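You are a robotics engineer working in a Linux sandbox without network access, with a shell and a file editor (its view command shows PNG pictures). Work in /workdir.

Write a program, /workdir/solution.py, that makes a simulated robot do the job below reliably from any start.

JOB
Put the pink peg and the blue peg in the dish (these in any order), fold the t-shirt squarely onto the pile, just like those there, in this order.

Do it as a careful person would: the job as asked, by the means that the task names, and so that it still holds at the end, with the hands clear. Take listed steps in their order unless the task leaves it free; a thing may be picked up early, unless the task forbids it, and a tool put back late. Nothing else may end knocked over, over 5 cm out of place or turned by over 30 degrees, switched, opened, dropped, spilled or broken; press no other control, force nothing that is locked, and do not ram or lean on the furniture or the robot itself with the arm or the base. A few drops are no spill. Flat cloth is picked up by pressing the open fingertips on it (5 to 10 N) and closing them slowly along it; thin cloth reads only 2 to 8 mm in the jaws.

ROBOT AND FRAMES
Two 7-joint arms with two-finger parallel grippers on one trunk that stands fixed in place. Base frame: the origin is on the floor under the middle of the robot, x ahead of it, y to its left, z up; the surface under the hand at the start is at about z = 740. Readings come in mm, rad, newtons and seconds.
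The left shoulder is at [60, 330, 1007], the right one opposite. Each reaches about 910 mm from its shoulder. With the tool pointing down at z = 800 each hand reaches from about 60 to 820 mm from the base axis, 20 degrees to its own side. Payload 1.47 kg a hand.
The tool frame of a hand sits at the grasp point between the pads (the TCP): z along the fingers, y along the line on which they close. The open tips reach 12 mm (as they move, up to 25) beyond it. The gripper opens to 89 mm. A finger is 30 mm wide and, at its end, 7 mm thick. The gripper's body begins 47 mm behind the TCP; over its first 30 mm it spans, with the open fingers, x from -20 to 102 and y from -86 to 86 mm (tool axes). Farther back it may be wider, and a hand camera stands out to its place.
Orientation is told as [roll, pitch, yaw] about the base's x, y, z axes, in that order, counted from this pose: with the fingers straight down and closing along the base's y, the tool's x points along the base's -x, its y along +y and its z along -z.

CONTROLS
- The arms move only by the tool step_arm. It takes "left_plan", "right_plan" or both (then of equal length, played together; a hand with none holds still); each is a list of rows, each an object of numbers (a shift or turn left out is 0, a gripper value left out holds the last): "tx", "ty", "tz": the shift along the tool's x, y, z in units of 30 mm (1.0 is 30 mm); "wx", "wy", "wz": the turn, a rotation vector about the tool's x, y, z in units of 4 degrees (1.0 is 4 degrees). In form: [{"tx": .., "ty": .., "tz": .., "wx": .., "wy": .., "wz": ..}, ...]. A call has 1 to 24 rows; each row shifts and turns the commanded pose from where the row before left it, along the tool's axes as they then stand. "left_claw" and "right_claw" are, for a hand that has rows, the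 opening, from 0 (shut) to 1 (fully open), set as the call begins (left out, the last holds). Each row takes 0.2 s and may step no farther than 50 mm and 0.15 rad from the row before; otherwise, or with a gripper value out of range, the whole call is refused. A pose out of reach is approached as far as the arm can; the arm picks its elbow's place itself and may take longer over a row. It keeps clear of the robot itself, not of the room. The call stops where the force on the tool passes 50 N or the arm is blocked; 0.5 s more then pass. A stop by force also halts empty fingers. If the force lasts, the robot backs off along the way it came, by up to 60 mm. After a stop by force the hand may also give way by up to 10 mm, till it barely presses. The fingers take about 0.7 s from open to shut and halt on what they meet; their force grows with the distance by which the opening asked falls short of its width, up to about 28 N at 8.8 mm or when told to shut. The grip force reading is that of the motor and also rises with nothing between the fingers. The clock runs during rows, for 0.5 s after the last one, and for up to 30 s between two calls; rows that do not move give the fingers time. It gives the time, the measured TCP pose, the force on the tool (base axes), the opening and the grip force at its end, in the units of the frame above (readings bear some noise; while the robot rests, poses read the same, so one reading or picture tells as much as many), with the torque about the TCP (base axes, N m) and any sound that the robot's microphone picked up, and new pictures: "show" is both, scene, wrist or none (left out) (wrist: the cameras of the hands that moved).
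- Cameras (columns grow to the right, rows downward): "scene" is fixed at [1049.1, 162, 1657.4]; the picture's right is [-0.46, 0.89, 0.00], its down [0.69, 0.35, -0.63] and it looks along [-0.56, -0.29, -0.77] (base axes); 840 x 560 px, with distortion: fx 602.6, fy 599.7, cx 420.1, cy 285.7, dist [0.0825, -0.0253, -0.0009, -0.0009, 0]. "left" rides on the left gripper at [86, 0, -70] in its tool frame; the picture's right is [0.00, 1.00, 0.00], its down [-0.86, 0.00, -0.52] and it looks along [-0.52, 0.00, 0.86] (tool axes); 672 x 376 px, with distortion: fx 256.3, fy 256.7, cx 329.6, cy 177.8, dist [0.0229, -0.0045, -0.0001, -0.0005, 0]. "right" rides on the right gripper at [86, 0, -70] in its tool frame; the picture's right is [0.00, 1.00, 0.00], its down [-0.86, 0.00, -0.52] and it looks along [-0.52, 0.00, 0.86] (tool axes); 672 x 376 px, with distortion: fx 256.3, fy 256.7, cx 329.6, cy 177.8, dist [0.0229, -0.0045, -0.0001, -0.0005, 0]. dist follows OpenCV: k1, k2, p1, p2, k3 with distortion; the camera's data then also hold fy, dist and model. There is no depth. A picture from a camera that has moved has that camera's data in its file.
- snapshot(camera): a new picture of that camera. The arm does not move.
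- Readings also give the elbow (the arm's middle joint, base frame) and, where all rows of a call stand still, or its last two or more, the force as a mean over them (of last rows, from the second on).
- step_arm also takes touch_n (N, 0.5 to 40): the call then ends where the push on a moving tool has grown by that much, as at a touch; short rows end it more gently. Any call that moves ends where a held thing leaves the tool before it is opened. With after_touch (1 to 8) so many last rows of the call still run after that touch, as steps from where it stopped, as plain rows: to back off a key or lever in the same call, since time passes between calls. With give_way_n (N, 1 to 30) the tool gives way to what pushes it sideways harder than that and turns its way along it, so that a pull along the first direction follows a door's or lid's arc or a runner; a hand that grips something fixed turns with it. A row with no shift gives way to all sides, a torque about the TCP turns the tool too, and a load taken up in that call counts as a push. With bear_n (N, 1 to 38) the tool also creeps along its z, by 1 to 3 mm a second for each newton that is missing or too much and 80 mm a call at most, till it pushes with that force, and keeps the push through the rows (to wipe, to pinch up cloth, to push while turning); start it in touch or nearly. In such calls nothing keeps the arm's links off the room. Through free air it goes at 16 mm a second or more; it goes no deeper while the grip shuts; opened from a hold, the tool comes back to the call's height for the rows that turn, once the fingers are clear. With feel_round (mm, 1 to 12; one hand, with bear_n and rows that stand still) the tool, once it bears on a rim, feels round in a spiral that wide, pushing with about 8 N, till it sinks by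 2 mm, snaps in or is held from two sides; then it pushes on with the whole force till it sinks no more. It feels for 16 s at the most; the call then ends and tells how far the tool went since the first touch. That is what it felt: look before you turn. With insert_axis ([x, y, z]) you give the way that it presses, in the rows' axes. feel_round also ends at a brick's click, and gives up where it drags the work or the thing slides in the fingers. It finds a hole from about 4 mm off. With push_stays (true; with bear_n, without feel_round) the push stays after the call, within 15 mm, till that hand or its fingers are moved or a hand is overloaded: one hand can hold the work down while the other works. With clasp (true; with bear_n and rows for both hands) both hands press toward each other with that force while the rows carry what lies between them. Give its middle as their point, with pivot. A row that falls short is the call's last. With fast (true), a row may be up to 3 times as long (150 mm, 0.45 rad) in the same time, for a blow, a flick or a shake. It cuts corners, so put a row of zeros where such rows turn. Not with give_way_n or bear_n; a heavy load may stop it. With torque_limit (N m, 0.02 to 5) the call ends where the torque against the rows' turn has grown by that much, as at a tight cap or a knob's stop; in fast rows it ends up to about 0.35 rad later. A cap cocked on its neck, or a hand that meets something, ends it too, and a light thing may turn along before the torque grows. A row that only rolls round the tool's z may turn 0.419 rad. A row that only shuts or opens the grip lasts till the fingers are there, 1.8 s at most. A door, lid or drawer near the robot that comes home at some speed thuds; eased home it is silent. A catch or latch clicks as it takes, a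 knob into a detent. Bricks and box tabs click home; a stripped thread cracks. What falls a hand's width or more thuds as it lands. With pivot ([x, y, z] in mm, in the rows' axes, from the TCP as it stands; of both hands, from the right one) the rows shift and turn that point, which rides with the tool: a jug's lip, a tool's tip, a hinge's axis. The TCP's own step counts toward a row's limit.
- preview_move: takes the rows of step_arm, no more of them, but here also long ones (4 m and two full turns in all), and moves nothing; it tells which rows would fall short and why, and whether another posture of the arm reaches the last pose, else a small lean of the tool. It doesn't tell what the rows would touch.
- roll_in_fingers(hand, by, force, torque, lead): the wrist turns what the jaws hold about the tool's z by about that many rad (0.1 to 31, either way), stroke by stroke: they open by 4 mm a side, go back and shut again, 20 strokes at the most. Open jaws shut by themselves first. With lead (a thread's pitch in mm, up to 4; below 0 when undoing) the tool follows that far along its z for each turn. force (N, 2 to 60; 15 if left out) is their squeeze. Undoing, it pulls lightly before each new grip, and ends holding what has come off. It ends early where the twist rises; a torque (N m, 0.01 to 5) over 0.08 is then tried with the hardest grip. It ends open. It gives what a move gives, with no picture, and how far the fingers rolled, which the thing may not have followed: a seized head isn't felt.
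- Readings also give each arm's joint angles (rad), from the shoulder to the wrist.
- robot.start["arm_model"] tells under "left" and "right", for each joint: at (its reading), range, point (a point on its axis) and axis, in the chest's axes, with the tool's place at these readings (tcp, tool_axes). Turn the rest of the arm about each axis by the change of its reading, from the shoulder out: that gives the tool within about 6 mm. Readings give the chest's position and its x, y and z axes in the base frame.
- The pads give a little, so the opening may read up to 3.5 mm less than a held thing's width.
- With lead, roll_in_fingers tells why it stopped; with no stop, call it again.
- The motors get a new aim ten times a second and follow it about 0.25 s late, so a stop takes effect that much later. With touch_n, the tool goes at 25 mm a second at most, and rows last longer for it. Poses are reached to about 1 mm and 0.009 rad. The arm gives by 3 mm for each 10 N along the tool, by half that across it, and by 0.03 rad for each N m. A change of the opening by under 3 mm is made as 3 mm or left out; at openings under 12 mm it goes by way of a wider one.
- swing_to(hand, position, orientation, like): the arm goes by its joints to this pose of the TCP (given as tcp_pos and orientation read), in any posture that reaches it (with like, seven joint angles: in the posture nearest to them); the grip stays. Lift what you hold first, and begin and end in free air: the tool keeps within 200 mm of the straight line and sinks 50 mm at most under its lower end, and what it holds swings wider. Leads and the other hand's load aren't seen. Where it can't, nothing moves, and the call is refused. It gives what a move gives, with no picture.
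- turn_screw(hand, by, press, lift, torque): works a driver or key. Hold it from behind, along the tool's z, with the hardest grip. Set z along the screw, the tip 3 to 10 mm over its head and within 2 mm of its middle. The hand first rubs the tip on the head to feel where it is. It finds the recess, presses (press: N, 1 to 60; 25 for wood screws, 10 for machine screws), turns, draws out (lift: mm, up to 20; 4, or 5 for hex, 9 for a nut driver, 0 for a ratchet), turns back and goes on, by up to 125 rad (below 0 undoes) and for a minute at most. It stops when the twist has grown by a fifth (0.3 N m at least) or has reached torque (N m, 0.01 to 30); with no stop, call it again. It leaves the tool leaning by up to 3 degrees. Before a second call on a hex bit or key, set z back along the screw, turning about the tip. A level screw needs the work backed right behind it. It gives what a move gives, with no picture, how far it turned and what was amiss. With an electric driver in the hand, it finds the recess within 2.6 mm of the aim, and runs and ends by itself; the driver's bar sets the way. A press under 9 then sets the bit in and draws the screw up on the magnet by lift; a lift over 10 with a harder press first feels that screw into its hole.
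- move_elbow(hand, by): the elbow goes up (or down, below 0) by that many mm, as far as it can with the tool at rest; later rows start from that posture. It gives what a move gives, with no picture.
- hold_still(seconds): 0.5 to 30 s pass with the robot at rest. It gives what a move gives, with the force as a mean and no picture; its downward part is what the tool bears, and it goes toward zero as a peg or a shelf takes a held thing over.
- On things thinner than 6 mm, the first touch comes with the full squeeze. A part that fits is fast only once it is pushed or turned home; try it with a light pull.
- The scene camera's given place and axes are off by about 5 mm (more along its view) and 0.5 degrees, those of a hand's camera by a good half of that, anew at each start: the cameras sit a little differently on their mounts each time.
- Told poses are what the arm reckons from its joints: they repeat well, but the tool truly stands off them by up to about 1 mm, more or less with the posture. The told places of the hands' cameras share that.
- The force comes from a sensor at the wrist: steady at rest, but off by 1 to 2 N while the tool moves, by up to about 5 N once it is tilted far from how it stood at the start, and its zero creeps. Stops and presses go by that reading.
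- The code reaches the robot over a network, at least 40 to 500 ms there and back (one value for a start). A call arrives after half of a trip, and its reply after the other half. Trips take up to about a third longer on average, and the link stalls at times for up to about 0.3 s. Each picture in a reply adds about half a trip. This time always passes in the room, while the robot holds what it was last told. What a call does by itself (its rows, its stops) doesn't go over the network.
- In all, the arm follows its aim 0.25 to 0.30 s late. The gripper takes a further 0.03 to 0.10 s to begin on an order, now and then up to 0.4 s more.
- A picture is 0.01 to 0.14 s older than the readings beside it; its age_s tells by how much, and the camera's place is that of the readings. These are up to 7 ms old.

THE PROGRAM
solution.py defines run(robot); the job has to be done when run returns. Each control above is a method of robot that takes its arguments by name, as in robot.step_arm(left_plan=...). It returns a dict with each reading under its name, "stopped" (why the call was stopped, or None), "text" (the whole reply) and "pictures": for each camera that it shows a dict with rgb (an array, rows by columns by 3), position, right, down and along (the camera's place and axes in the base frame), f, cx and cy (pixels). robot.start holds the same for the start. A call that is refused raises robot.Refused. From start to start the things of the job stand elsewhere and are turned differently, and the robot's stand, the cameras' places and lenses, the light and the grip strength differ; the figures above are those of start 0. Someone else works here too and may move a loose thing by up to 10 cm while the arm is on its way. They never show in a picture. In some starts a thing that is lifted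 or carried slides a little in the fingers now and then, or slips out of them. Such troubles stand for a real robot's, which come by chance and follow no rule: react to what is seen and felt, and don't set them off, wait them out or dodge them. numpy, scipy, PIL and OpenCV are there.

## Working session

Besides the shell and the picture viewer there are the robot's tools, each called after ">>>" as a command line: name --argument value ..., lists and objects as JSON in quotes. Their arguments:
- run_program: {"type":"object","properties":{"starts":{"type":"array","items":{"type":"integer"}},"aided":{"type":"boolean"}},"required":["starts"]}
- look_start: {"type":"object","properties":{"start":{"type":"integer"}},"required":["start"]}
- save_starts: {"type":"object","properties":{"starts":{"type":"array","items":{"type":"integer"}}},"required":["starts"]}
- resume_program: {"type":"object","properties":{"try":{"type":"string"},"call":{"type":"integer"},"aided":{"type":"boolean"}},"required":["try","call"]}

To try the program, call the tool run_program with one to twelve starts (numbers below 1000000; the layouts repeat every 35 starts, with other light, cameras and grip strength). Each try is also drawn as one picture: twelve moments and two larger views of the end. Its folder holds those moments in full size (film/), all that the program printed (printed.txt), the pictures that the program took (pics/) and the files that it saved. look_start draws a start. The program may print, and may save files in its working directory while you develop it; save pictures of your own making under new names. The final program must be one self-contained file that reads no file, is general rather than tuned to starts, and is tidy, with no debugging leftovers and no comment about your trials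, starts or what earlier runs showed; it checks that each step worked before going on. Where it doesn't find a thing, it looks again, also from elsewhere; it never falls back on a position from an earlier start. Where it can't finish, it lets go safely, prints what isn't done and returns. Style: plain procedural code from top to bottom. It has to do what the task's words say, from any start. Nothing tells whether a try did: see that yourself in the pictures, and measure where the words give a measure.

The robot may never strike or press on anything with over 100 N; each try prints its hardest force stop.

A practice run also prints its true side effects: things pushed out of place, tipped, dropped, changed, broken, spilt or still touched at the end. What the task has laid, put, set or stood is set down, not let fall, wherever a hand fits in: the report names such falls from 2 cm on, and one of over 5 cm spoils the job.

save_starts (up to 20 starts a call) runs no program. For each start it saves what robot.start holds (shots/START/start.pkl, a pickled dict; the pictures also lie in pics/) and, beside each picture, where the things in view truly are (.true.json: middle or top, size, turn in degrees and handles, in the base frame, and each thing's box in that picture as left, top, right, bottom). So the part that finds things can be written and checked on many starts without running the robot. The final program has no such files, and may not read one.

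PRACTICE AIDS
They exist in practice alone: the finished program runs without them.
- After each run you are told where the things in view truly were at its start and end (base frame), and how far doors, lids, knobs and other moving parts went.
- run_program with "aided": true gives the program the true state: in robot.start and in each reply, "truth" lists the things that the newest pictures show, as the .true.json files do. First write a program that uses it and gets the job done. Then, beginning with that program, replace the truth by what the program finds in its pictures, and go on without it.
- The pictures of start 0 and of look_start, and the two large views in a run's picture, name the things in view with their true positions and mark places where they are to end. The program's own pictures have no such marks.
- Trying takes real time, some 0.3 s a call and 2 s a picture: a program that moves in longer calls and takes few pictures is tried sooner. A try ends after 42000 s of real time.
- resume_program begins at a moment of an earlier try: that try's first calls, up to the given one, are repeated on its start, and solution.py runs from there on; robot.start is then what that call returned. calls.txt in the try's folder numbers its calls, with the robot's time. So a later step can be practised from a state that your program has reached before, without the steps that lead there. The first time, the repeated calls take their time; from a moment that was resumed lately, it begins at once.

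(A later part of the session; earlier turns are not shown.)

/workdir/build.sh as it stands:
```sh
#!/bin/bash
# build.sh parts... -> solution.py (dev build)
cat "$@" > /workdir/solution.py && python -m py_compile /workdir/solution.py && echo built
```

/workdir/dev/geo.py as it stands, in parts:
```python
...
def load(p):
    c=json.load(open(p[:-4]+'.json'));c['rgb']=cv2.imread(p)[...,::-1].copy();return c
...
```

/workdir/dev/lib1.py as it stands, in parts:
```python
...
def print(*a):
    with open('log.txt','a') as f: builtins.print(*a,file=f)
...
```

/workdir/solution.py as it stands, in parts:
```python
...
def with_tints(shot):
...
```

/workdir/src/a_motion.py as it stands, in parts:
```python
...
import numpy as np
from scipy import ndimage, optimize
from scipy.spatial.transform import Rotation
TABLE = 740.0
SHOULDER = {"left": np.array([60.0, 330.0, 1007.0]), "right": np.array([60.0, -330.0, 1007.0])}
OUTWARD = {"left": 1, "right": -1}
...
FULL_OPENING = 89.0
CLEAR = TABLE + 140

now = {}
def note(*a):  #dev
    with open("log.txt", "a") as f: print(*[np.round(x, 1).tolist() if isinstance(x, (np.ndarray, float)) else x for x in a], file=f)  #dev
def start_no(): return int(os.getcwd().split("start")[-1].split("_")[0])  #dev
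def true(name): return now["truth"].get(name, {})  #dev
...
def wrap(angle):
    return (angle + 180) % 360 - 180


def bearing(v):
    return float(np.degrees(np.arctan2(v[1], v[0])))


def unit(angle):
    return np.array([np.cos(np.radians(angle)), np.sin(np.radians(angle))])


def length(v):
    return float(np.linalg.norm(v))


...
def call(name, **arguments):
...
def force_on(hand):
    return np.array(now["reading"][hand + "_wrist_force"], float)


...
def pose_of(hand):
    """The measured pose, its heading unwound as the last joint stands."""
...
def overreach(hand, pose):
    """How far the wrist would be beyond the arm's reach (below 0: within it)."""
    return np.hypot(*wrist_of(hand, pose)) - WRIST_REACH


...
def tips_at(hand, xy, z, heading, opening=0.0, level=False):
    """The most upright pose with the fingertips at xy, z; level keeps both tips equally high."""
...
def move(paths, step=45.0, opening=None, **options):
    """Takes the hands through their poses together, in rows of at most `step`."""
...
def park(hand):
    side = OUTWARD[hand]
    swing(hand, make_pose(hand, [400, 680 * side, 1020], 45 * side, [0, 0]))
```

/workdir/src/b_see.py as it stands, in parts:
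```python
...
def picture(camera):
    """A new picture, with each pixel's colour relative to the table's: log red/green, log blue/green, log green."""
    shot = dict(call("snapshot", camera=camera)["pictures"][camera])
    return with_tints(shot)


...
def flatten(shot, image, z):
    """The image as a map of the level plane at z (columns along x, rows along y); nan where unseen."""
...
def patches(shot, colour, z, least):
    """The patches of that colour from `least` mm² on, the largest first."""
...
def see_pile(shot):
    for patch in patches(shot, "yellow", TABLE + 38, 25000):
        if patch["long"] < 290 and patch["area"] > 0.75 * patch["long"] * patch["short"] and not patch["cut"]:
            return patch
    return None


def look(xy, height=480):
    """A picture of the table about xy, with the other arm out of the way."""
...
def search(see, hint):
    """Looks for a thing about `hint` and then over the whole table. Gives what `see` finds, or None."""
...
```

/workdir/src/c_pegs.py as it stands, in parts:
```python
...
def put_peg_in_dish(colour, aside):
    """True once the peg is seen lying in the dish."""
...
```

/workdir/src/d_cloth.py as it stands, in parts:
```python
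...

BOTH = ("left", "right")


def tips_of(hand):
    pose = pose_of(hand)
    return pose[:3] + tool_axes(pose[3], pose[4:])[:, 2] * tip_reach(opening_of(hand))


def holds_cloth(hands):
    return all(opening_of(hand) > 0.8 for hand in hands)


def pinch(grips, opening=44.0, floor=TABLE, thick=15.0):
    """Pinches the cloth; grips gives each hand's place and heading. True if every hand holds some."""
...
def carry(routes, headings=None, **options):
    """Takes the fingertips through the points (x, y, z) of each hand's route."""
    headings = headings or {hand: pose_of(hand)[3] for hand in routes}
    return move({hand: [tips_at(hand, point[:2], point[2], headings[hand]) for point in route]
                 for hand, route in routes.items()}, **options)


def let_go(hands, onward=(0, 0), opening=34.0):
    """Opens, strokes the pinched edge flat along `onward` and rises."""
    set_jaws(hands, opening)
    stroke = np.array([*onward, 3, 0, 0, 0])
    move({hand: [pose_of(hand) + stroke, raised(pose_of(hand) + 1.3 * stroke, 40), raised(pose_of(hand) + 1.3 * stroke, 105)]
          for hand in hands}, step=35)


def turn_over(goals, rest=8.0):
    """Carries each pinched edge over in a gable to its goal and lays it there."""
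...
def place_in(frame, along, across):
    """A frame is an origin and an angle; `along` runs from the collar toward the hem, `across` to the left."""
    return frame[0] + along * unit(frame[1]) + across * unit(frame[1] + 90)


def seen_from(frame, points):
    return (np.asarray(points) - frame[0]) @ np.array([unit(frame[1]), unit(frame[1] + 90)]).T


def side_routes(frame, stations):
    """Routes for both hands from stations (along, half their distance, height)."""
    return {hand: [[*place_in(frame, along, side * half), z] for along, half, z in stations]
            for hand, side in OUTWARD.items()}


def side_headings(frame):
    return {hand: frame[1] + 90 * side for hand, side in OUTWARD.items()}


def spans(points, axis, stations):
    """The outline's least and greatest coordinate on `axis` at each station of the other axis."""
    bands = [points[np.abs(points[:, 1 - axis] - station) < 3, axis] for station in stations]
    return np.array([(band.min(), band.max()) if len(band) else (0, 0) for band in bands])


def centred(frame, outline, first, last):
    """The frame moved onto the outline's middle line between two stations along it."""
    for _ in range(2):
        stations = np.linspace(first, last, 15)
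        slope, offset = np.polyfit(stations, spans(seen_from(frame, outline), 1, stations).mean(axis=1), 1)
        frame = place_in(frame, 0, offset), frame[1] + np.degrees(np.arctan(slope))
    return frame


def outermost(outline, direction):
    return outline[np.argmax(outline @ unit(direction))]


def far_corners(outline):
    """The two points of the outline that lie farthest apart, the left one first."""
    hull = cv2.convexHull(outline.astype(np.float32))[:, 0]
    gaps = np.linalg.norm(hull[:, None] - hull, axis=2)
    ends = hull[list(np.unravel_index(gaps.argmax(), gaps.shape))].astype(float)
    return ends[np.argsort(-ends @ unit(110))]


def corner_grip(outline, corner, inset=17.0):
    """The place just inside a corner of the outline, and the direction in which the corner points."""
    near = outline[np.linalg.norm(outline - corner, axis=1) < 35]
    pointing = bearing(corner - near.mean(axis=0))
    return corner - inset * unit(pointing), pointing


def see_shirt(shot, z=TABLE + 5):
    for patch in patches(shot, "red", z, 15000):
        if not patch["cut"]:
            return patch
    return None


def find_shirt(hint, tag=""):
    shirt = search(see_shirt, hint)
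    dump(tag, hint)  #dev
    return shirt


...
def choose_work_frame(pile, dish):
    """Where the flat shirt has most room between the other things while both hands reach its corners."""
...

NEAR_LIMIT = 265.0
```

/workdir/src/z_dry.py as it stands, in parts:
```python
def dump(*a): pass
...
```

View /workdir/viz/a.jpg

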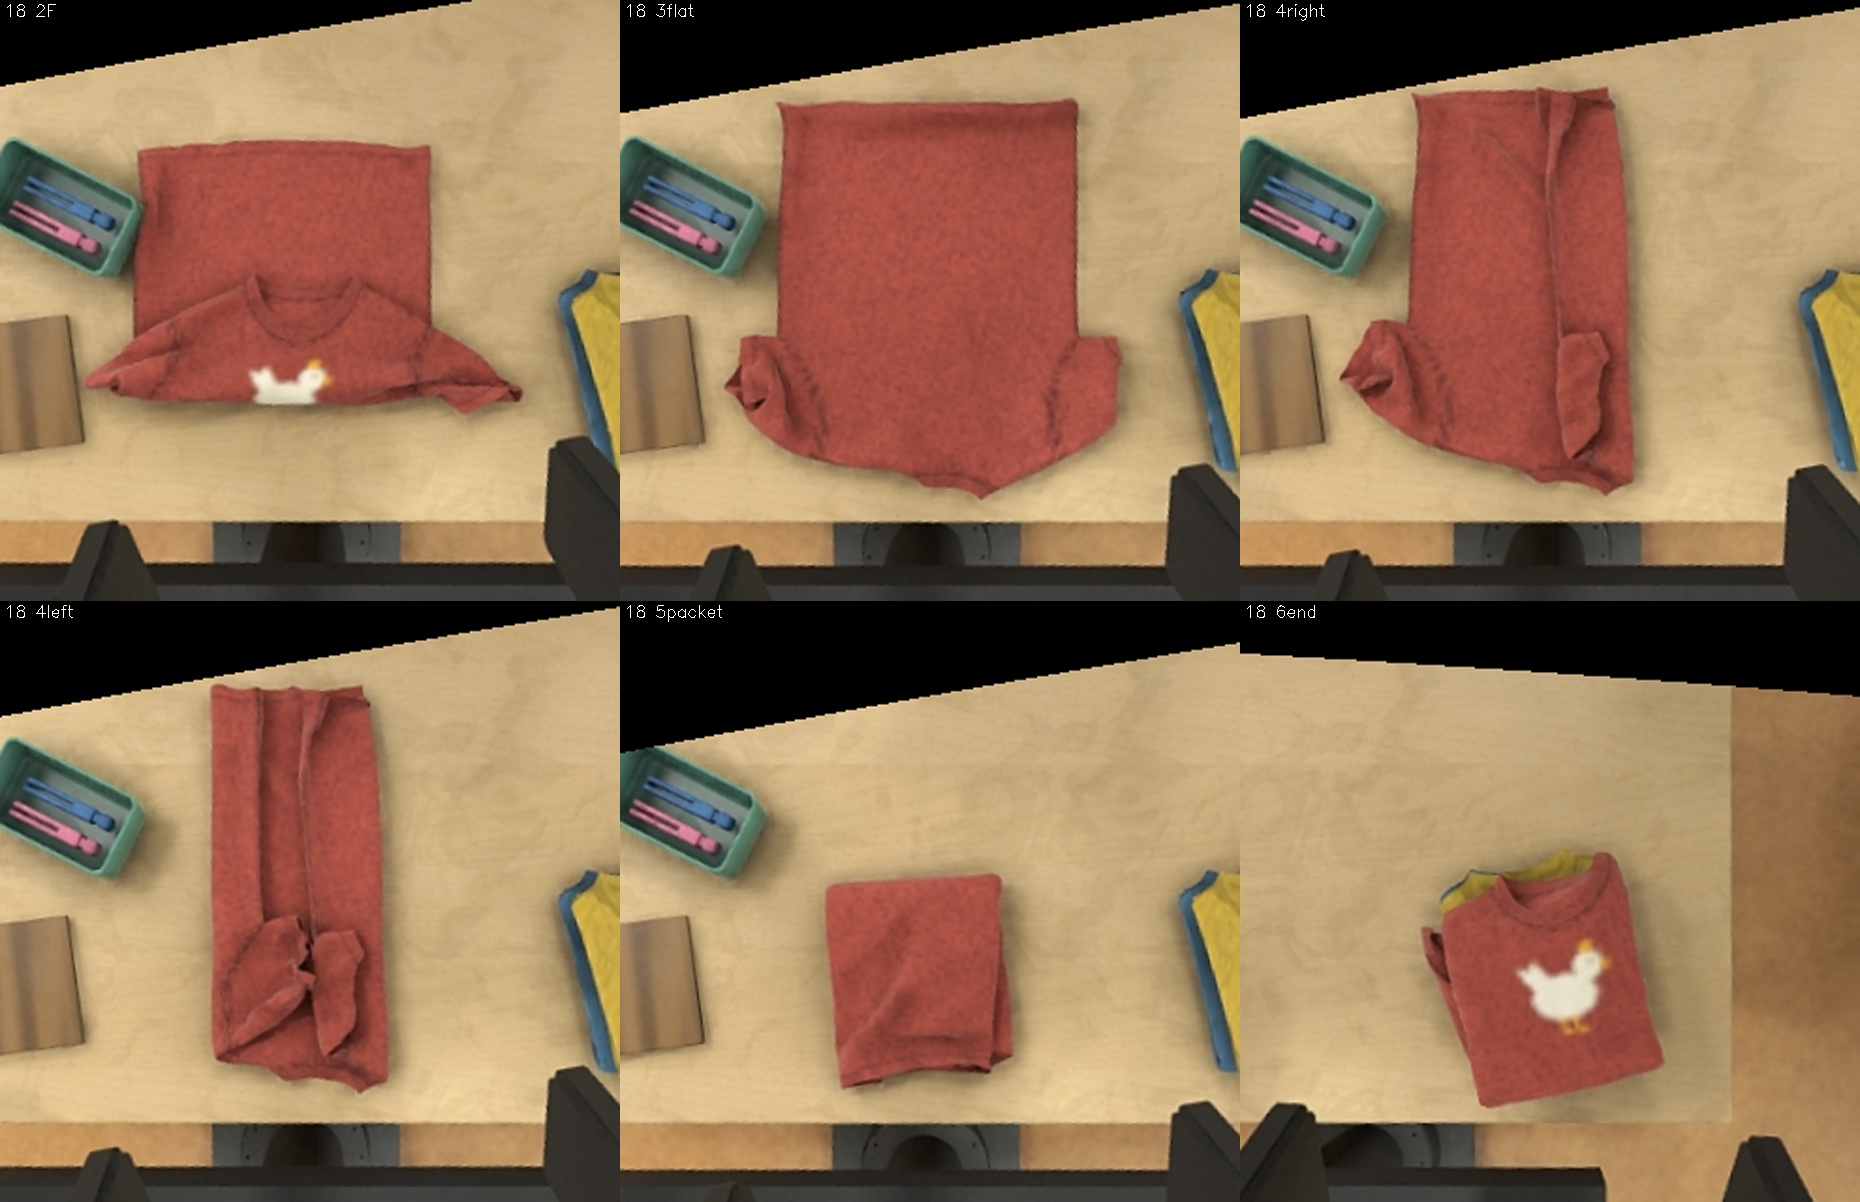

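```bash
cd /workdir; sed -i 's/^CLEAR = TABLE + 140/CLEAR = TABLE + 165/' src/a_motion.py
python - <<'E'
s=open('src/b_see.py').read()
s=s.replace('''    shot = dict(call("snapshot", camera=camera)["pictures"][camera])
''','''    shot = dict(call("snapshot", camera=camera)["pictures"][camera])
    now["shot"] = shot  #dev
''')
s+='''def dump(tag, xy):  #dev
    shot = now["shot"]; now["k"] = now.get("k", 0) + 1; c = int((xy[1] + 1000) / 2); c = min(max(c, 150), 950)  #dev
    im = np.nan_to_num(flatten(shot, shot["rgb"].astype("f4"), 785 if tag[0] == "p" else 745)[c - 150:c + 150, 10:350]).astype("u1")  #dev
    cv2.imwrite("x_%s_%02d.png" % (tag, now["k"]), cv2.flip(cv2.transpose(im), -1)[..., ::-1])  #dev
    t = true("red t-shirt")  #dev
    note("LOOK", tag, now["k"], *([np.array(t["own_corners"]).astype(int), np.array(t["neck"]).astype(int), t["lies_open"], t["top_z"]] if t else []))  #dev
'''
open('src/b_see.py','w').write(s)
s=open('src/d_cloth.py').read()
s=s.replace('''

NEAR_LIMIT = 265.0
''','\n')
s=s.replace("BOTH = (\"left\", \"right\")\n","BOTH = (\"left\", \"right\")\nNEAR_LIMIT = 265.0\n")
s=s.replace('''def find_shirt(hint, tag=""):
    shirt = search(see_shirt, hint)
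    dump(tag, hint)  #dev
    return shirt
''','''def find_shirt(hint):
    """The shirt's outline, or None."""
    shirt = search(see_shirt, hint)
    dump(now["tag"], hint)  #dev
    return None if shirt is None else shirt["outline"]
''')
s=s.replace('''def centred(frame, outline, first, last):
    """The frame moved onto the outline's middle line between two stations along it."""
    for _ in range(2):
        stations = np.linspace(first, last, 15)
        slope, offset = np.polyfit(stations, spans(seen_from(frame, outline), 1, stations).mean(axis=1), 1)
        frame = place_in(frame, 0, offset), frame[1] + np.degrees(np.arctan(slope))
    return frame
''','''def side_edge(frame, outline, side, stations):
    """How far out the outline reaches on that side (1 left, -1 right) at each station along the frame."""
    return side * spans(seen_from(frame, outline), 1, stations)[:, max(side, 0)]


def ends_of(frame, outline):
    """Where the outline begins along the frame, and where the middle part of its other end lies."""
    points = seen_from(frame, outline)
    return points[:, 0].min(), np.median(spans(points, 0, np.linspace(-70, 70, 9))[:, 1])


def shifted(frame, stations, offsets):
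    """The frame moved onto the line that best fits the sideways offsets at these stations."""
    slope, offset = stats.theilslopes(offsets, stations, method="joint")[:2]
    return place_in(frame, 0, offset), frame[1] + np.degrees(np.arctan(slope))


def centred(frame, outline, first, last):
    """The frame moved onto the outline's middle line between two stations along it."""
    stations = np.linspace(first, last, 15)
    for _ in range(2):
        frame = shifted(frame, stations, spans(seen_from(frame, outline), 1, stations).mean(axis=1))
    return frame
''')
open('src/d_cloth.py','w').write(s)
s=open('src/a_motion.py').read()
s=s.replace("from scipy import ndimage, optimize","from scipy import stats")
open('src/a_motion.py','w').write(s)
E
cat > src/e_shirt.py <<'E'
# ---------------------------------------------------------------- spreading the shirt

def reach_to(hand, xy):
    return length(np.asarray(xy)[:2] - SHOULDER[hand][:2])


def draw_sleeve_over(outline, sleeve, dish):
    """The right hand draws a sleeve to where the left one reaches it."""
    xy, pointing = corner_grip(outline, sleeve)
    goal = np.array([580, min(-30, dish["outline"][:, 1].min() - 110)])
    if pinch({"right": (xy, pointing)}):
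        carry({"right": [[*(xy + [0, 30]), TABLE + 100], [max(xy[0], 620), (xy[1] + goal[1]) / 2, TABLE + 110],
                         [*(goal + [10, -40]), TABLE + 50], [*goal, TABLE + 10]]})
    let_go(["right"], opening=50)
    return goal - [-40, 160]


def draw_taut(frame, half):
    """Moves the hands apart till the cloth pulls at them. Gives half their distance then."""
    across = np.append(unit(frame[1] + 90), 0)
    tension = lambda: (force_on("right") - force_on("left")) @ across / 2
    slack = tension()
    while holds_cloth(BOTH) and half < 270 and tension() < slack + 1.0:
        stride = 15 if tension() < slack + 0.35 and half < 210 else 7
        move({hand: pose_of(hand) + [*(side * stride * across), 0, 0, 0] for hand, side in OUTWARD.items()})
        half += stride
    note("HALF", half)  #dev
    return half - 6


def spread_by_sleeves(frame, outline):
    """Hangs the shirt from its sleeves and lays it down toward the robot, so that its hem lies open."""
    sleeves = dict(zip(BOTH, far_corners(outline)))
    note("SLEEVES", *sleeves.values())  #dev
    if pinch({hand: corner_grip(outline, sleeve) for hand, sleeve in sleeves.items()}):
        frame = place_in(frame, 0, -10), frame[1]
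        left, right = (tips_of(hand)[:2] for hand in BOTH)
        half, middle = min(length(left - right) / 2, 185), (left + right) / 2
        legs = [side_routes((middle, bearing(left - right) - 90), [(0, half, TABLE + 170)]),
                side_routes(((middle + place_in(frame, 150, 0)) / 2, frame[1]), [(0, half, TABLE + 400)]),
                side_routes(frame, [(150, 185, TABLE + 410)])]
        carry({hand: [leg[hand][0] for leg in legs] for hand in BOTH}, side_headings(frame))
        half = draw_taut(frame, 185)
        carry(side_routes(frame, [(along, half, TABLE + height)
                                  for along, height in ((290, 370), (240, 290), (0, 65), (-100, 12))]), side_headings(frame))
    let_go(BOTH, opening=50)


def see_hem(frame, outline):
    """A frame at the middle of the hem if that lies open at the far end, else None."""
    for turn in (0, 25, -25):
        left, right = (outermost(outline, frame[1] + turn + 45 * side) for side in (1, -1))
        hem = (left + right) / 2, bearing(left - right) - 90
        points = seen_from(hem, outline)
        edge = spans(points, 0, np.linspace(-130, 130, 14))[:, 1]
        widths = np.ptp(spans(points, 1, [-30, -60, -90]), axis=1)
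        note("HEM", hem[0], hem[1], length(left - right), np.ptp(edge), widths)  #dev
        if 270 < length(left - right) < 350 and np.ptp(edge) < 30 and (np.abs(widths - 315) < 40).all():
            return hem
    return None


def spread_by_hem(frame, outline, hem):
    """Hangs the shirt from its hem and lays it down away from the robot."""
    half = np.ptp(spans(seen_from(hem, outline), 1, [-20])) / 2 - 20
    edges = spans(seen_from(hem, outline), 0, [half, -half])[:, 1]
    grips = {hand: (place_in(hem, edge - 10, side * half), hem[1] + 90 * side)
             for (hand, side), edge in zip(OUTWARD.items(), edges)}
    if pinch(grips, 40):
        carry(side_routes(hem, [(-110, half, TABLE + 160)]))
        carry(side_routes(frame, [(along, half + 2, TABLE + height) for along, height in
                                  ((-200, 450), (-240, 440), (-228, 405), (140, 45), (200, 10))]), side_headings(frame))
    let_go(BOTH, 20 * unit(frame[1]))


def flat_frame(frame, outline):
    """The shirt's own frame if it lies spread out, its origin midway between collar and hem; else None."""
    frame = see_hem(frame, outline)
    if frame is None:
        return None
    frame = centred(frame, outline, -220, -25)
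    collar, hem = ends_of(frame, outline)
    widths = np.ptp(spans(seen_from(frame, outline), 1, np.linspace(hem - 220, hem - 25, 8)), axis=1)
    note("FLAT", frame[0], frame[1], hem - collar, widths)  #dev
    if hem - collar < 395 or np.abs(widths - 320).max() > 25:
        return None
    return place_in(frame, (collar + hem) / 2, 0), frame[1]


def spread_shirt(frame, dish, hint):
    """Gives the frame and the outline of the shirt once it lies flat, or None."""
    now["tag"] = "heap"  #dev
    for _ in range(8):
        outline = find_shirt(hint)
        if outline is None:
            return None
        flat, hem = flat_frame(frame, outline), see_hem(frame, outline)
        hint = frame[0]
        if flat is not None:
            return flat, outline
        if hem is not None:
            spread_by_hem(frame, outline, hem)
            now["tag"] = "flat"  #dev
        elif reach_to("left", far_corners(outline)[0]) > 720:
            hint = draw_sleeve_over(outline, far_corners(outline)[0], dish)
            now["tag"] = "drag"  #dev
        else:
            if now["tag"] in ("flat", "F"): return None  #dev
            spread_by_sleeves(frame, outline)
            now["tag"] = "F"  #dev
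    return None


# ---------------------------------------------------------------- folding

def fold_in(frame, side, along, across, line, watch=False):
    """Pinches the shirt's side at (along, across) and turns it over so that the crease lies `line` from the middle."""
    grip = place_in(frame, along, side * across)
    goal = place_in(frame, along, side * (2 * line - across + (14 if watch else 0)))
    hand = min(BOTH, key=lambda hand: max(reach_to(hand, grip), reach_to(hand, goal), 690) - side * OUTWARD[hand])
    done = pinch({hand: (grip, frame[1])}, 34, thick=30 if watch else 15) and turn_over({hand: goal}, 12 if watch else 8)
    for _ in range(3 if done and watch else 0):
        seen = [patch["outline"] for patch in patches(picture(hand), "red", TABLE + 6, 600)]
        edge = side_edge(frame, np.vstack(seen), side, along + np.linspace(-40, 60, 11)) if seen else [line]
        dump("watch", frame[0]); note("WATCH", side, line, edge)  #dev
        excess = np.median(edge) - line
        if excess < 3:
            break
        carry({hand: [tips_of(hand) - [*(side * 1.8 * min(excess, 25) * unit(frame[1] + 90)), 0]]})
    let_go([hand], -side * 12 * unit(frame[1] + 90))
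    return done


def fold_sides(frame, outline, half):
    """Folds both sides onto the back. Gives the frame and the outline of the strip, or None."""
    stations = np.linspace(-30, 180, 15)
    for side in (-1, 1):
        for part in ("hem", "sleeve"):
            now["tag"] = "side" + "rl"[side > 0] + part[0]  #dev
            for attempt in range(3):
                collar, hem = ends_of(frame, outline)
                if part == "hem":
                    along = hem - 20
                    done = fold_in(frame, side, along, side_edge(frame, outline, side, [along])[0] - 10, half - 5)
                else:
                    alongs = np.arange(collar + 70, collar + 150, 4)
                    edge = np.convolve(side_edge(frame, outline, side, alongs), np.ones(7) / 7, "valid")
                    done = fold_in(frame, side, alongs[3 + edge.argmax()], edge.max() - 12, half, watch=True)
                before, outline = outline, find_shirt(frame[0])
                if outline is None:
                    return None
                moved = side_edge(frame, outline, -side, stations) - side_edge(frame, before, -side, stations)
                frame = shifted(frame, stations, -side * moved)
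                note("SIDE", side, part, done, frame[0], frame[1], *[side_edge(frame, outline, s, np.linspace(-180, 180, 7)).astype(int) for s in (1, -1)])  #dev
                if done:
                    break
    return frame, outline


def fold_hem(frame, outline, size):
    """Turns the hem's half of the strip over toward the collar, so that the packet is `size` long."""
    collar, hem = ends_of(frame, outline)
    frame = centred(frame, outline, collar + 50, collar + size)
    right, left = np.median(spans(seen_from(frame, outline), 1, [hem - 15, hem - 25, hem - 35]), axis=0)
    half = min((left - right) / 2 - 22, 65)
    places = [(left + right) / 2 + side * half for side in (1, -1)]
    edges = spans(seen_from(frame, outline), 0, places)[:, 1]
    note("STRIP", frame[0], frame[1], collar, hem, left, right, edges)  #dev
    grips = {hand: (place_in(frame, edge - 10, across), frame[1] + 90 * OUTWARD[hand])
             for hand, edge, across in zip(BOTH, edges, places)}
    goals = {hand: place_in(frame, 2 * (collar + size) - (edge - 10), OUTWARD[hand] * half) for hand, edge in zip(BOTH, edges)}
    done = pinch(grips, thick=25) and turn_over(goals, 12)
    let_go(BOTH, -20 * unit(frame[1]))
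    return done


def lay_on_pile(frame, outline, pile):
    """Lifts the packet by its fold and lays it on the pile toward the robot, which turns its collar up."""
    collar, fold = ends_of(frame, outline)
    frame = centred(frame, outline, collar + 50, fold - 15)
    collar, fold = ends_of(frame, outline)
    size = fold - collar
    angle = wrap(2 * pile["axis"]) / 2
    goal = pile["middle"] - size / 2 * unit(angle), angle
    stations = [(size + 30, 260), (size + 25, 195), (size - 30, 160), (65, 50), (14, 20)]
    half = 62
    route = lambda half: side_routes(goal, [(along, half, PILE_TOP + height) for along, height in stations])
    hands = BOTH
    if max(overreach("left", tips_at("left", point[:2], point[2], angle + 90)) for point in route(half)["left"]) > 0:
        hands, half = ("right",), 0
    edges = dict(zip(BOTH, spans(seen_from(frame, outline), 0, [half, -half])[:, 1]))
    note("PACKET", frame[0], frame[1], size, np.ptp(spans(seen_from(frame, outline), 1, np.linspace(collar + 40, fold - 15, 5)), axis=1), hands, "PILE", pile["middle"], angle, true("folded yellow t-shirt").get("centre"), true("folded yellow t-shirt").get("yaw"))  #dev
    only = lambda routes: {hand: routes[hand] for hand in hands}
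    done = pinch({hand: (place_in(frame, edges[hand] - 12, OUTWARD[hand] * half), frame[1] + 90 * OUTWARD[hand])
                  for hand in hands}, thick=40)
    if done:
        carry(only(side_routes(frame, [(fold - 60, half, TABLE + 160), (fold - 100, half, PILE_TOP + 275)])), step=35)
        carry(only(route(half)), side_headings(goal), step=35)
        done = holds_cloth(hands)
    let_go(hands, -25 * unit(angle), 44)
    return done


PILE_TOP = TABLE + 42


def find_pile(hint):
    pile = search(see_pile, hint)
    return pile and (see_pile(look(pile["middle"], 400)) or pile)


def fold_shirt_onto_pile():
    dish, pile = search(see_dish, now["dish"]), find_pile((480, -400))
    if pile is None or dish is None:
        return False
    work = choose_work_frame(pile, dish)
    flat = spread_shirt(work, dish, (700, pile["middle"][1] - 80))
    strip = flat and fold_sides(*flat, 90)
    if strip is None:
        return False
    frame, outline = strip
    fold_hem(frame, outline, 226)
    pile = find_pile(pile["middle"])
    now["tag"] = "fold"  #dev
    outline = find_shirt(place_in(frame, -80, 0))
    if outline is None or pile is None:
        return False
    done = lay_on_pile(frame, outline, pile)
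    shirt = see_shirt(look(pile["middle"], 400), PILE_TOP + 15); dump("pile", pile["middle"])  #dev
    note("END", *([shirt[k] for k in ("middle", "long", "short", "axis")] if shirt else []), true("red t-shirt").get("corners"), true("folded yellow t-shirt").get("centre"), true("folded yellow t-shirt").get("yaw"))  #dev
    return done


def run(robot):
    now.update(robot=robot, reading=robot.start, dish=np.array([480.0, 400.0]), mat={})
    now.update(n=0, truth={t["name"]: t for t in robot.start.get("truth") or []})  #dev
    for colour, aside in (("pink", 13.5), ("blue", -13.5)):
        if not put_peg_in_dish(colour, aside):
            print(f"Not done: the {colour} peg is not in the dish.")
    if not fold_shirt_onto_pile():
        print("Not done: the t-shirt is not folded onto the pile.")
    for hand in BOTH:
        park(hand)
E
cat > mk.sh <<'E'
#!/bin/bash
cd /workdir; ./build.sh src/a_motion.py src/b_see.py src/c_pegs.py src/d_cloth.py src/e_shirt.py
E
chmod +x mk.sh; ./mk.sh; python -c "import scipy;print(scipy.__version__)"; ls runs/008_start18/pics | head -50; cat runs/008_start18/pics/$(ls runs/008_start18/pics | grep json | grep -v true | tail -1); grep -n PIC runs/008_start18/log.txt | cut -c1-40 | tr '\n' ';'
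```

```text
built
1.16.1
000_left.json
000_left.png
000_right.json
000_right.png
000_scene.json
000_scene.png
002_left.json
002_left.png
003_left.json
003_left.png
007_left.json
007_left.png
016_left.json
016_left.png
023_left.json
023_left.png
024_left.json
024_left.png
027_left.json
027_left.png
028_left.json
028_left.png
032_left.json
032_left.png
040_left.json
040_left.png
048_left.json
048_left.png
049_left.json
049_left.png
051_left.json
051_left.png
054_right.json
054_right.png
056_right.json
056_right.png
069_right.json
069_right.png
091_right.json
091_right.png
106_right.json
106_right.png
119_right.json
119_right.png
132_right.json
132_right.png
133_right.json
133_right.png
146_right.json
146_right.png
{"position": [366.3, -394.0, 1312.4], "right": [-0.0701, -0.9976, -0.001], "down": [-0.9961, 0.0699, 0.0537], "along": [-0.0535, 0.0048, -0.9986], "f": 256.3, "cx": 329.6, "cy": 177.8, "fy": 256.7, "dist": [0.0229, -0.0045, -0.0001, -0.0005, 0], "model": "radial", "age_s": 0.11}2:#2 snap t=3.1 real=1  PIC;3:#3 snap t=3.1 real=1  PIC;6:#6 snap t=7.9 real=1  PIC;14:#13 snap t=18.1 real=2  PIC;21:#19 snap t=28.1 real=1  PIC;22:#20 snap t=28.1 real=1  PIC;24:#22 snap t=30.1 real=1  PIC;25:#23 snap t=30.1 real=2  PIC;28:#26 snap t=35.2 real=1  PIC;36:#33 snap t=45.4 real=1  PIC;43:#39 snap t=54.8 real=1  PIC;44:#40 snap t=54.8 real=1  PIC;46:#42 snap t=56.9 real=1  PIC;48:#44 snap t=58.7 real=1  PIC;51:#46 snap t=60.9 real=1  PIC;62:#56 snap t=83.2 real=1  PIC;82:#72 snap t=117.2 real=2  PIC;96:#84 snap t=142.7 real=2  PIC;109:#95 snap t=163.9 real=1  PIC;126:#106 snap t=184.2 real=1  PIC;129:#107 snap t=184.2 real=1  PIC;141:#118 snap t=205.6 real=2  PIC;146:#120 snap t=208.9 real=1  PIC;159:#133 snap t=237.4 real=1  PIC;
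```

```bash
cd /workdir; cat > dev/pic.py <<'E'
import sys,json,glob,os,cv2,numpy as np
sys.path.insert(0,'/workdir');sys.path.insert(0,'/workdir/dev')
import solution as S
def shot(f):
    d=json.load(open(f[:-4]+'.json')); d['rgb']=cv2.imread(f)[...,::-1]; return d
def pics(run,s): return sorted(f for f in glob.glob(f'/workdir/runs/{run}_start{s}/pics/*.png') if not f.split('/')[-1].startswith('000'))
E
cat > /tmp/t.py <<'E'
import sys;sys.path.insert(0,'/workdir/dev')
from pic import *
os.chdir('/tmp')
S.note=lambda *a:None
F=(np.array([480.,0]),0.)
for s in (18,20,4,30,5,12,21,0):
    out=[]
    for f in pics('008',s)[-9:]:
        sh=S.see_shirt(S.with_tints(shot(f)))
        if sh is None: out.append('-');continue
        h=S.see_hem(F,sh['outline']);fl=S.flat_frame(F,sh['outline'])
        out.append(f.split('/')[-1][:3]+('' if h is None else 'H')+('' if fl is None else 'F%s %.1f'%(fl[0].astype(int),fl[1])))
    print(s,out)
# fake sequence
import fake
from importlib import reload
reload(S)
P=pics('008',18); g=lambda n:[f for f in P if f.split('/')[-1].startswith(n)][0]
seq={'heap':'054','drag':'056','F':'069','flat':'091'}
os.makedirs('/tmp/fake_start18',exist_ok=True);os.chdir('/tmp/fake_start18');open('log.txt','w')
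print([f.split('/')[-1] for f in P[-10:]])
class Fk(fake.Fake):
    def snapshot(s,camera):
        t=S.now.get('tag'); import inspect
        fn=[x.function for x in inspect.stack()]
        if 'find_shirt' in fn or 'fold_in' in fn:
            n={'heap':'051','drag':'056','F':'069','flat':'091','siderh':'091','siders':'106','sidelh':'106','sidels':'119','fold':'132'}[t]
            if t=='heap': return {'pictures':{camera:s.start['pictures']['scene']}}
            return {'pictures':{camera:shot(g(n))}}
        return {'pictures':{camera:s.start['pictures']['scene']}}
S.put_peg_in_dish=lambda *a:True
S.run(Fk(18))
E
python /tmp/t.py; grep -v "^#\|^    \(left\|right\)" /tmp/fake_start18/log.txt | grep -v LOOK | cut -c1-230
```

```text
18 ['069', '091H', '106HF[469 -17] -1.0', '119', '132', '133', '146', '148', '163']
20 ['068', '089H', '103HF[406  57] 0.8', '117', '129', '130', '143', '145', '160']
4 ['-', '122', '135', '153H', '167HF[476  51] -1.8', '179H', '-', '-', '-']
30 ['-', '-', '-', '-', '-', '057', '070', '091H', '104H']
5 ['-', '-', '-', '-', '-', '058', '071', '093H', '107']
12 ['-', '-', '-', '-', '-', '056', '069', '089H', '103H']
21 ['089H', '103H', '115', '126', '148', '149', '161', '163', '178']
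0 ['-', '-', '-', '-', '-', '-', '057', '070', '087']
['056_right.png', '069_right.png', '091_right.png', '106_right.png', '119_right.png', '132_right.png', '133_right.png', '146_right.png', '148_right.png', '163_right.png']
Not done: the t-shirt is not folded onto the pile.
FRAME 19.4 [490.0, -30.0] -5
HEM [788.0, -412.0] 8.7 186.1 131.1 [211.0, 208.5, 221.2]
HEM [795.0, -394.0] 20.7 175.3 95.1 [214.0, 232.5, 229.2]
HEM [806.0, -464.0] -22.2 116.6 96.9 [127.4, 179.4, 203.9]
HEM [788.0, -412.0] 8.7 186.1 131.1 [211.0, 208.5, 221.2]
HEM [795.0, -394.0] 20.7 175.3 95.1 [214.0, 232.5, 229.2]
HEM [806.0, -464.0] -22.2 116.6 96.9 [127.4, 179.4, 203.9]
HEM [791.0, -429.0] -7.5 167.5 86.5 [172.9, 188.1, 171.9]
HEM [791.0, -383.0] 28.2 156.6 102.7 [195.1, 224.6, 209.4]
HEM [801.0, -458.0] -21.3 115.9 82.1 [144.9, 180.5, 177.9]
HEM [791.0, -429.0] -7.5 167.5 86.5 [172.9, 188.1, 171.9]
HEM [791.0, -383.0] 28.2 156.6 102.7 [195.1, 224.6, 209.4]
HEM [801.0, -458.0] -21.3 115.9 82.1 [144.9, 180.5, 177.9]
HEM [791.0, -429.0] -7.5 167.5 86.5 [172.9, 188.1, 171.9]
HEM [791.0, -383.0] 28.2 156.6 102.7 [195.1, 224.6, 209.4]
HEM [801.0, -458.0] -21.3 115.9 82.1 [144.9, 180.5, 177.9]
HEM [791.0, -429.0] -7.5 167.5 86.5 [172.9, 188.1, 171.9]
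HEM [791.0, -383.0] 28.2 156.6 102.7 [195.1, 224.6, 209.4]
HEM [801.0, -458.0] -21.3 115.9 82.1 [144.9, 180.5, 177.9]
HEM [791.0, -429.0] -7.5 167.5 86.5 [172.9, 188.1, 171.9]
HEM [791.0, -383.0] 28.2 156.6 102.7 [195.1, 224.6, 209.4]
HEM [801.0, -458.0] -21.3 115.9 82.1 [144.9, 180.5, 177.9]
HEM [791.0, -429.0] -7.5 167.5 86.5 [172.9, 188.1, 171.9]
HEM [791.0, -383.0] 28.2 156.6 102.7 [195.1, 224.6, 209.4]
HEM [801.0, -458.0] -21.3 115.9 82.1 [144.9, 180.5, 177.9]
HEM [791.0, -429.0] -7.5 167.5 86.5 [172.9, 188.1, 171.9]
HEM [791.0, -383.0] 28.2 156.6 102.7 [195.1, 224.6, 209.4]
HEM [801.0, -458.0] -21.3 115.9 82.1 [144.9, 180.5, 177.9]
HEM [791.0, -429.0] -7.5 167.5 86.5 [172.9, 188.1, 171.9]
HEM [791.0, -383.0] 28.2 156.6 102.7 [195.1, 224.6, 209.4]
HEM [801.0, -458.0] -21.3 115.9 82.1 [144.9, 180.5, 177.9]
HEM [791.0, -429.0] -7.5 167.5 86.5 [172.9, 188.1, 171.9]
HEM [791.0, -383.0] 28.2 156.6 102.7 [195.1, 224.6, 209.4]
HEM [801.0, -458.0] -21.3 115.9 82.1 [144.9, 180.5, 177.9]
HEM [791.0, -429.0] -7.5 167.5 86.5 [172.9, 188.1, 171.9]
HEM [791.0, -383.0] 28.2 156.6 102.7 [195.1, 224.6, 209.4]
HEM [801.0, -458.0] -21.3 115.9 82.1 [144.9, 180.5, 177.9]
HEM [791.0, -429.0] -7.5 167.5 86.5 [172.9, 188.1, 171.9]
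HEM [791.0, -383.0] 28.2 156.6 102.7 [195.1, 224.6, 209.4]
HEM [801.0, -458.0] -21.3 115.9 82.1 [144.9, 180.5, 177.9]
HEM [791.0, -429.0] -7.5 167.5 86.5 [172.9, 188.1, 171.9]
HEM [791.0, -383.0] 28.2 156.6 102.7 [195.1, 224.6, 209.4]
HEM [801.0, -458.0] -21.3 115.9 82.1 [144.9, 180.5, 177.9]
HEM [791.0, -429.0] -7.5 167.5 86.5 [172.9, 188.1, 171.9]
HEM [791.0, -383.0] 28.2 156.6 102.7 [195.1, 224.6, 209.4]
HEM [801.0, -458.0] -21.3 115.9 82.1 [144.9, 180.5, 177.9]
HEM [791.0, -429.0] -7.5 167.5 86.5 [172.9, 188.1, 171.9]
HEM [791.0, -383.0] 28.2 156.6 102.7 [195.1, 224.6, 209.4]
HEM [801.0, -458.0] -21.3 115.9 82.1 [144.9, 180.5, 177.9]
```

```bash
cd /workdir; sed -i "s/n={'heap':'051'.*/n={'heap':'056','drag':'069','F':'091','flat':'106','siderh':'106','siders':'119','sidelh':'119','sidels':'132','fold':'146'}[t]/; /if t=='heap'/d; s/for s in (18,20,4,30,5,12,21,0)/for s in ()/" /tmp/t.py; python /tmp/t.py; grep -v "^#\|^    \(left\|right\)" /tmp/fake_start18/log.txt | grep -v "LOOK\|^HEM" | cut -c1-230
```

```text
['056_right.png', '069_right.png', '091_right.png', '106_right.png', '119_right.png', '132_right.png', '133_right.png', '146_right.png', '148_right.png', '163_right.png']
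FRAME 19.4 [490.0, -30.0] -5
SLEEVES [572.0, -16.0] [788.0, -340.0]
HALF 271
FLAT [629.0, 6.0] 0.0 288.0 [372.0, 316.0, 314.0, 314.0, 312.0, 304.0, 306.0, 308.0]
FLAT [678.0, -21.4] -1.0 417.1 [316.1, 316.1, 316.1, 316.1, 316.1, 312.1, 310.1, 310.1]
SIDE -1 hem True [469.5, -17.7] -1.0 [92, 193, 196, 157, 158, 155, 154] [125, 204, 207, 158, 157, 156, 155]
WATCH -1 90 [92.4, 90.2, 88.0, 87.8, 87.7, 87.5, 87.3, 85.1, 87.0, 86.8, 86.6]
SIDE -1 sleeve True [469.3, -29.5] -2.2 [52, 199, 211, 157, 158, 156, 154] [85, 83, 76, 74, 72, 66, 55]
SIDE 1 hem True [469.3, -29.5] -2.2 [52, 199, 211, 157, 158, 156, 154] [85, 83, 76, 74, 72, 66, 55]
WATCH 1 90 [106.9, 107.3, 107.7, 108.0, 108.4, 108.8, 109.0, 107.6, 108.0, 108.3, 110.7]
WATCH 1 90 [106.9, 107.3, 107.7, 108.0, 108.4, 108.8, 109.0, 107.6, 108.0, 108.3, 110.7]
WATCH 1 90 [106.9, 107.3, 107.7, 108.0, 108.4, 108.8, 109.0, 107.6, 108.0, 108.3, 110.7]
SIDE 1 sleeve True [469.6, -23.6] -2.2 [50, 101, 103, 105, 108, 110, 112] [87, 83, 76, 74, 70, 66, 57]
STRIP [470.2, -8.0] 0.9 -199.6 224.0 87.0 -79.2 [226.9, 225.0]
PACKET [470.4, -1.8] 5.0 214.2 [187.0, 186.9, 185.0, 185.0, 187.0] ('left', 'right') PILE [412.5, -388.2] 15.3 [402.0, -398.0, 771.0] -76.0
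END [735.0, -356.0] 210.0 188.0 90.0 [[623.0, -353.0, 744.0], [775.0, -518.0, 748.0], [825.0, -443.0, 742.0], [652.0, -304.0, 743.0]] [402.0, -398.0, 771.0] -76.0
```

```bash
cd /workdir; python - <<'E'
s=open('src/e_shirt.py').read()
s=s.replace('''    done = pinch({hand: (grip, frame[1])}, 34, thick=30 if watch else 15) and''','''    V = [0, 14, 8, 9, 18, 19, 31, 32, 30, 3, 26, 29].index(start_no() % 35) // 4  #dev
    heading = frame[1] if V < 2 else frame[1] + 90 * OUTWARD[hand]
    if V == 1: grip = place_in(frame, along, side * (across + 3)); goal = place_in(frame, along, side * (2 * line - across - 3 + (14 if watch else 0)))  #dev
    if V == 2: grip = place_in(frame, along, side * (across - 5)); goal = place_in(frame, along, side * (2 * line - across + 5))  #dev
    done = pinch({hand: (grip, heading)}, [34, 24, 32][V], thick=30 if watch else 15) and''')
s=s.replace("range(3 if done and watch else 0)","range(3 if done and watch and V < 2 else 0)")
open('src/e_shirt.py','w').write(s)
E
./mk.sh; python /tmp/t.py
```

```text
built
['056_right.png', '069_right.png', '091_right.png', '106_right.png', '119_right.png', '132_right.png', '133_right.png', '146_right.png', '148_right.png', '163_right.png']
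```

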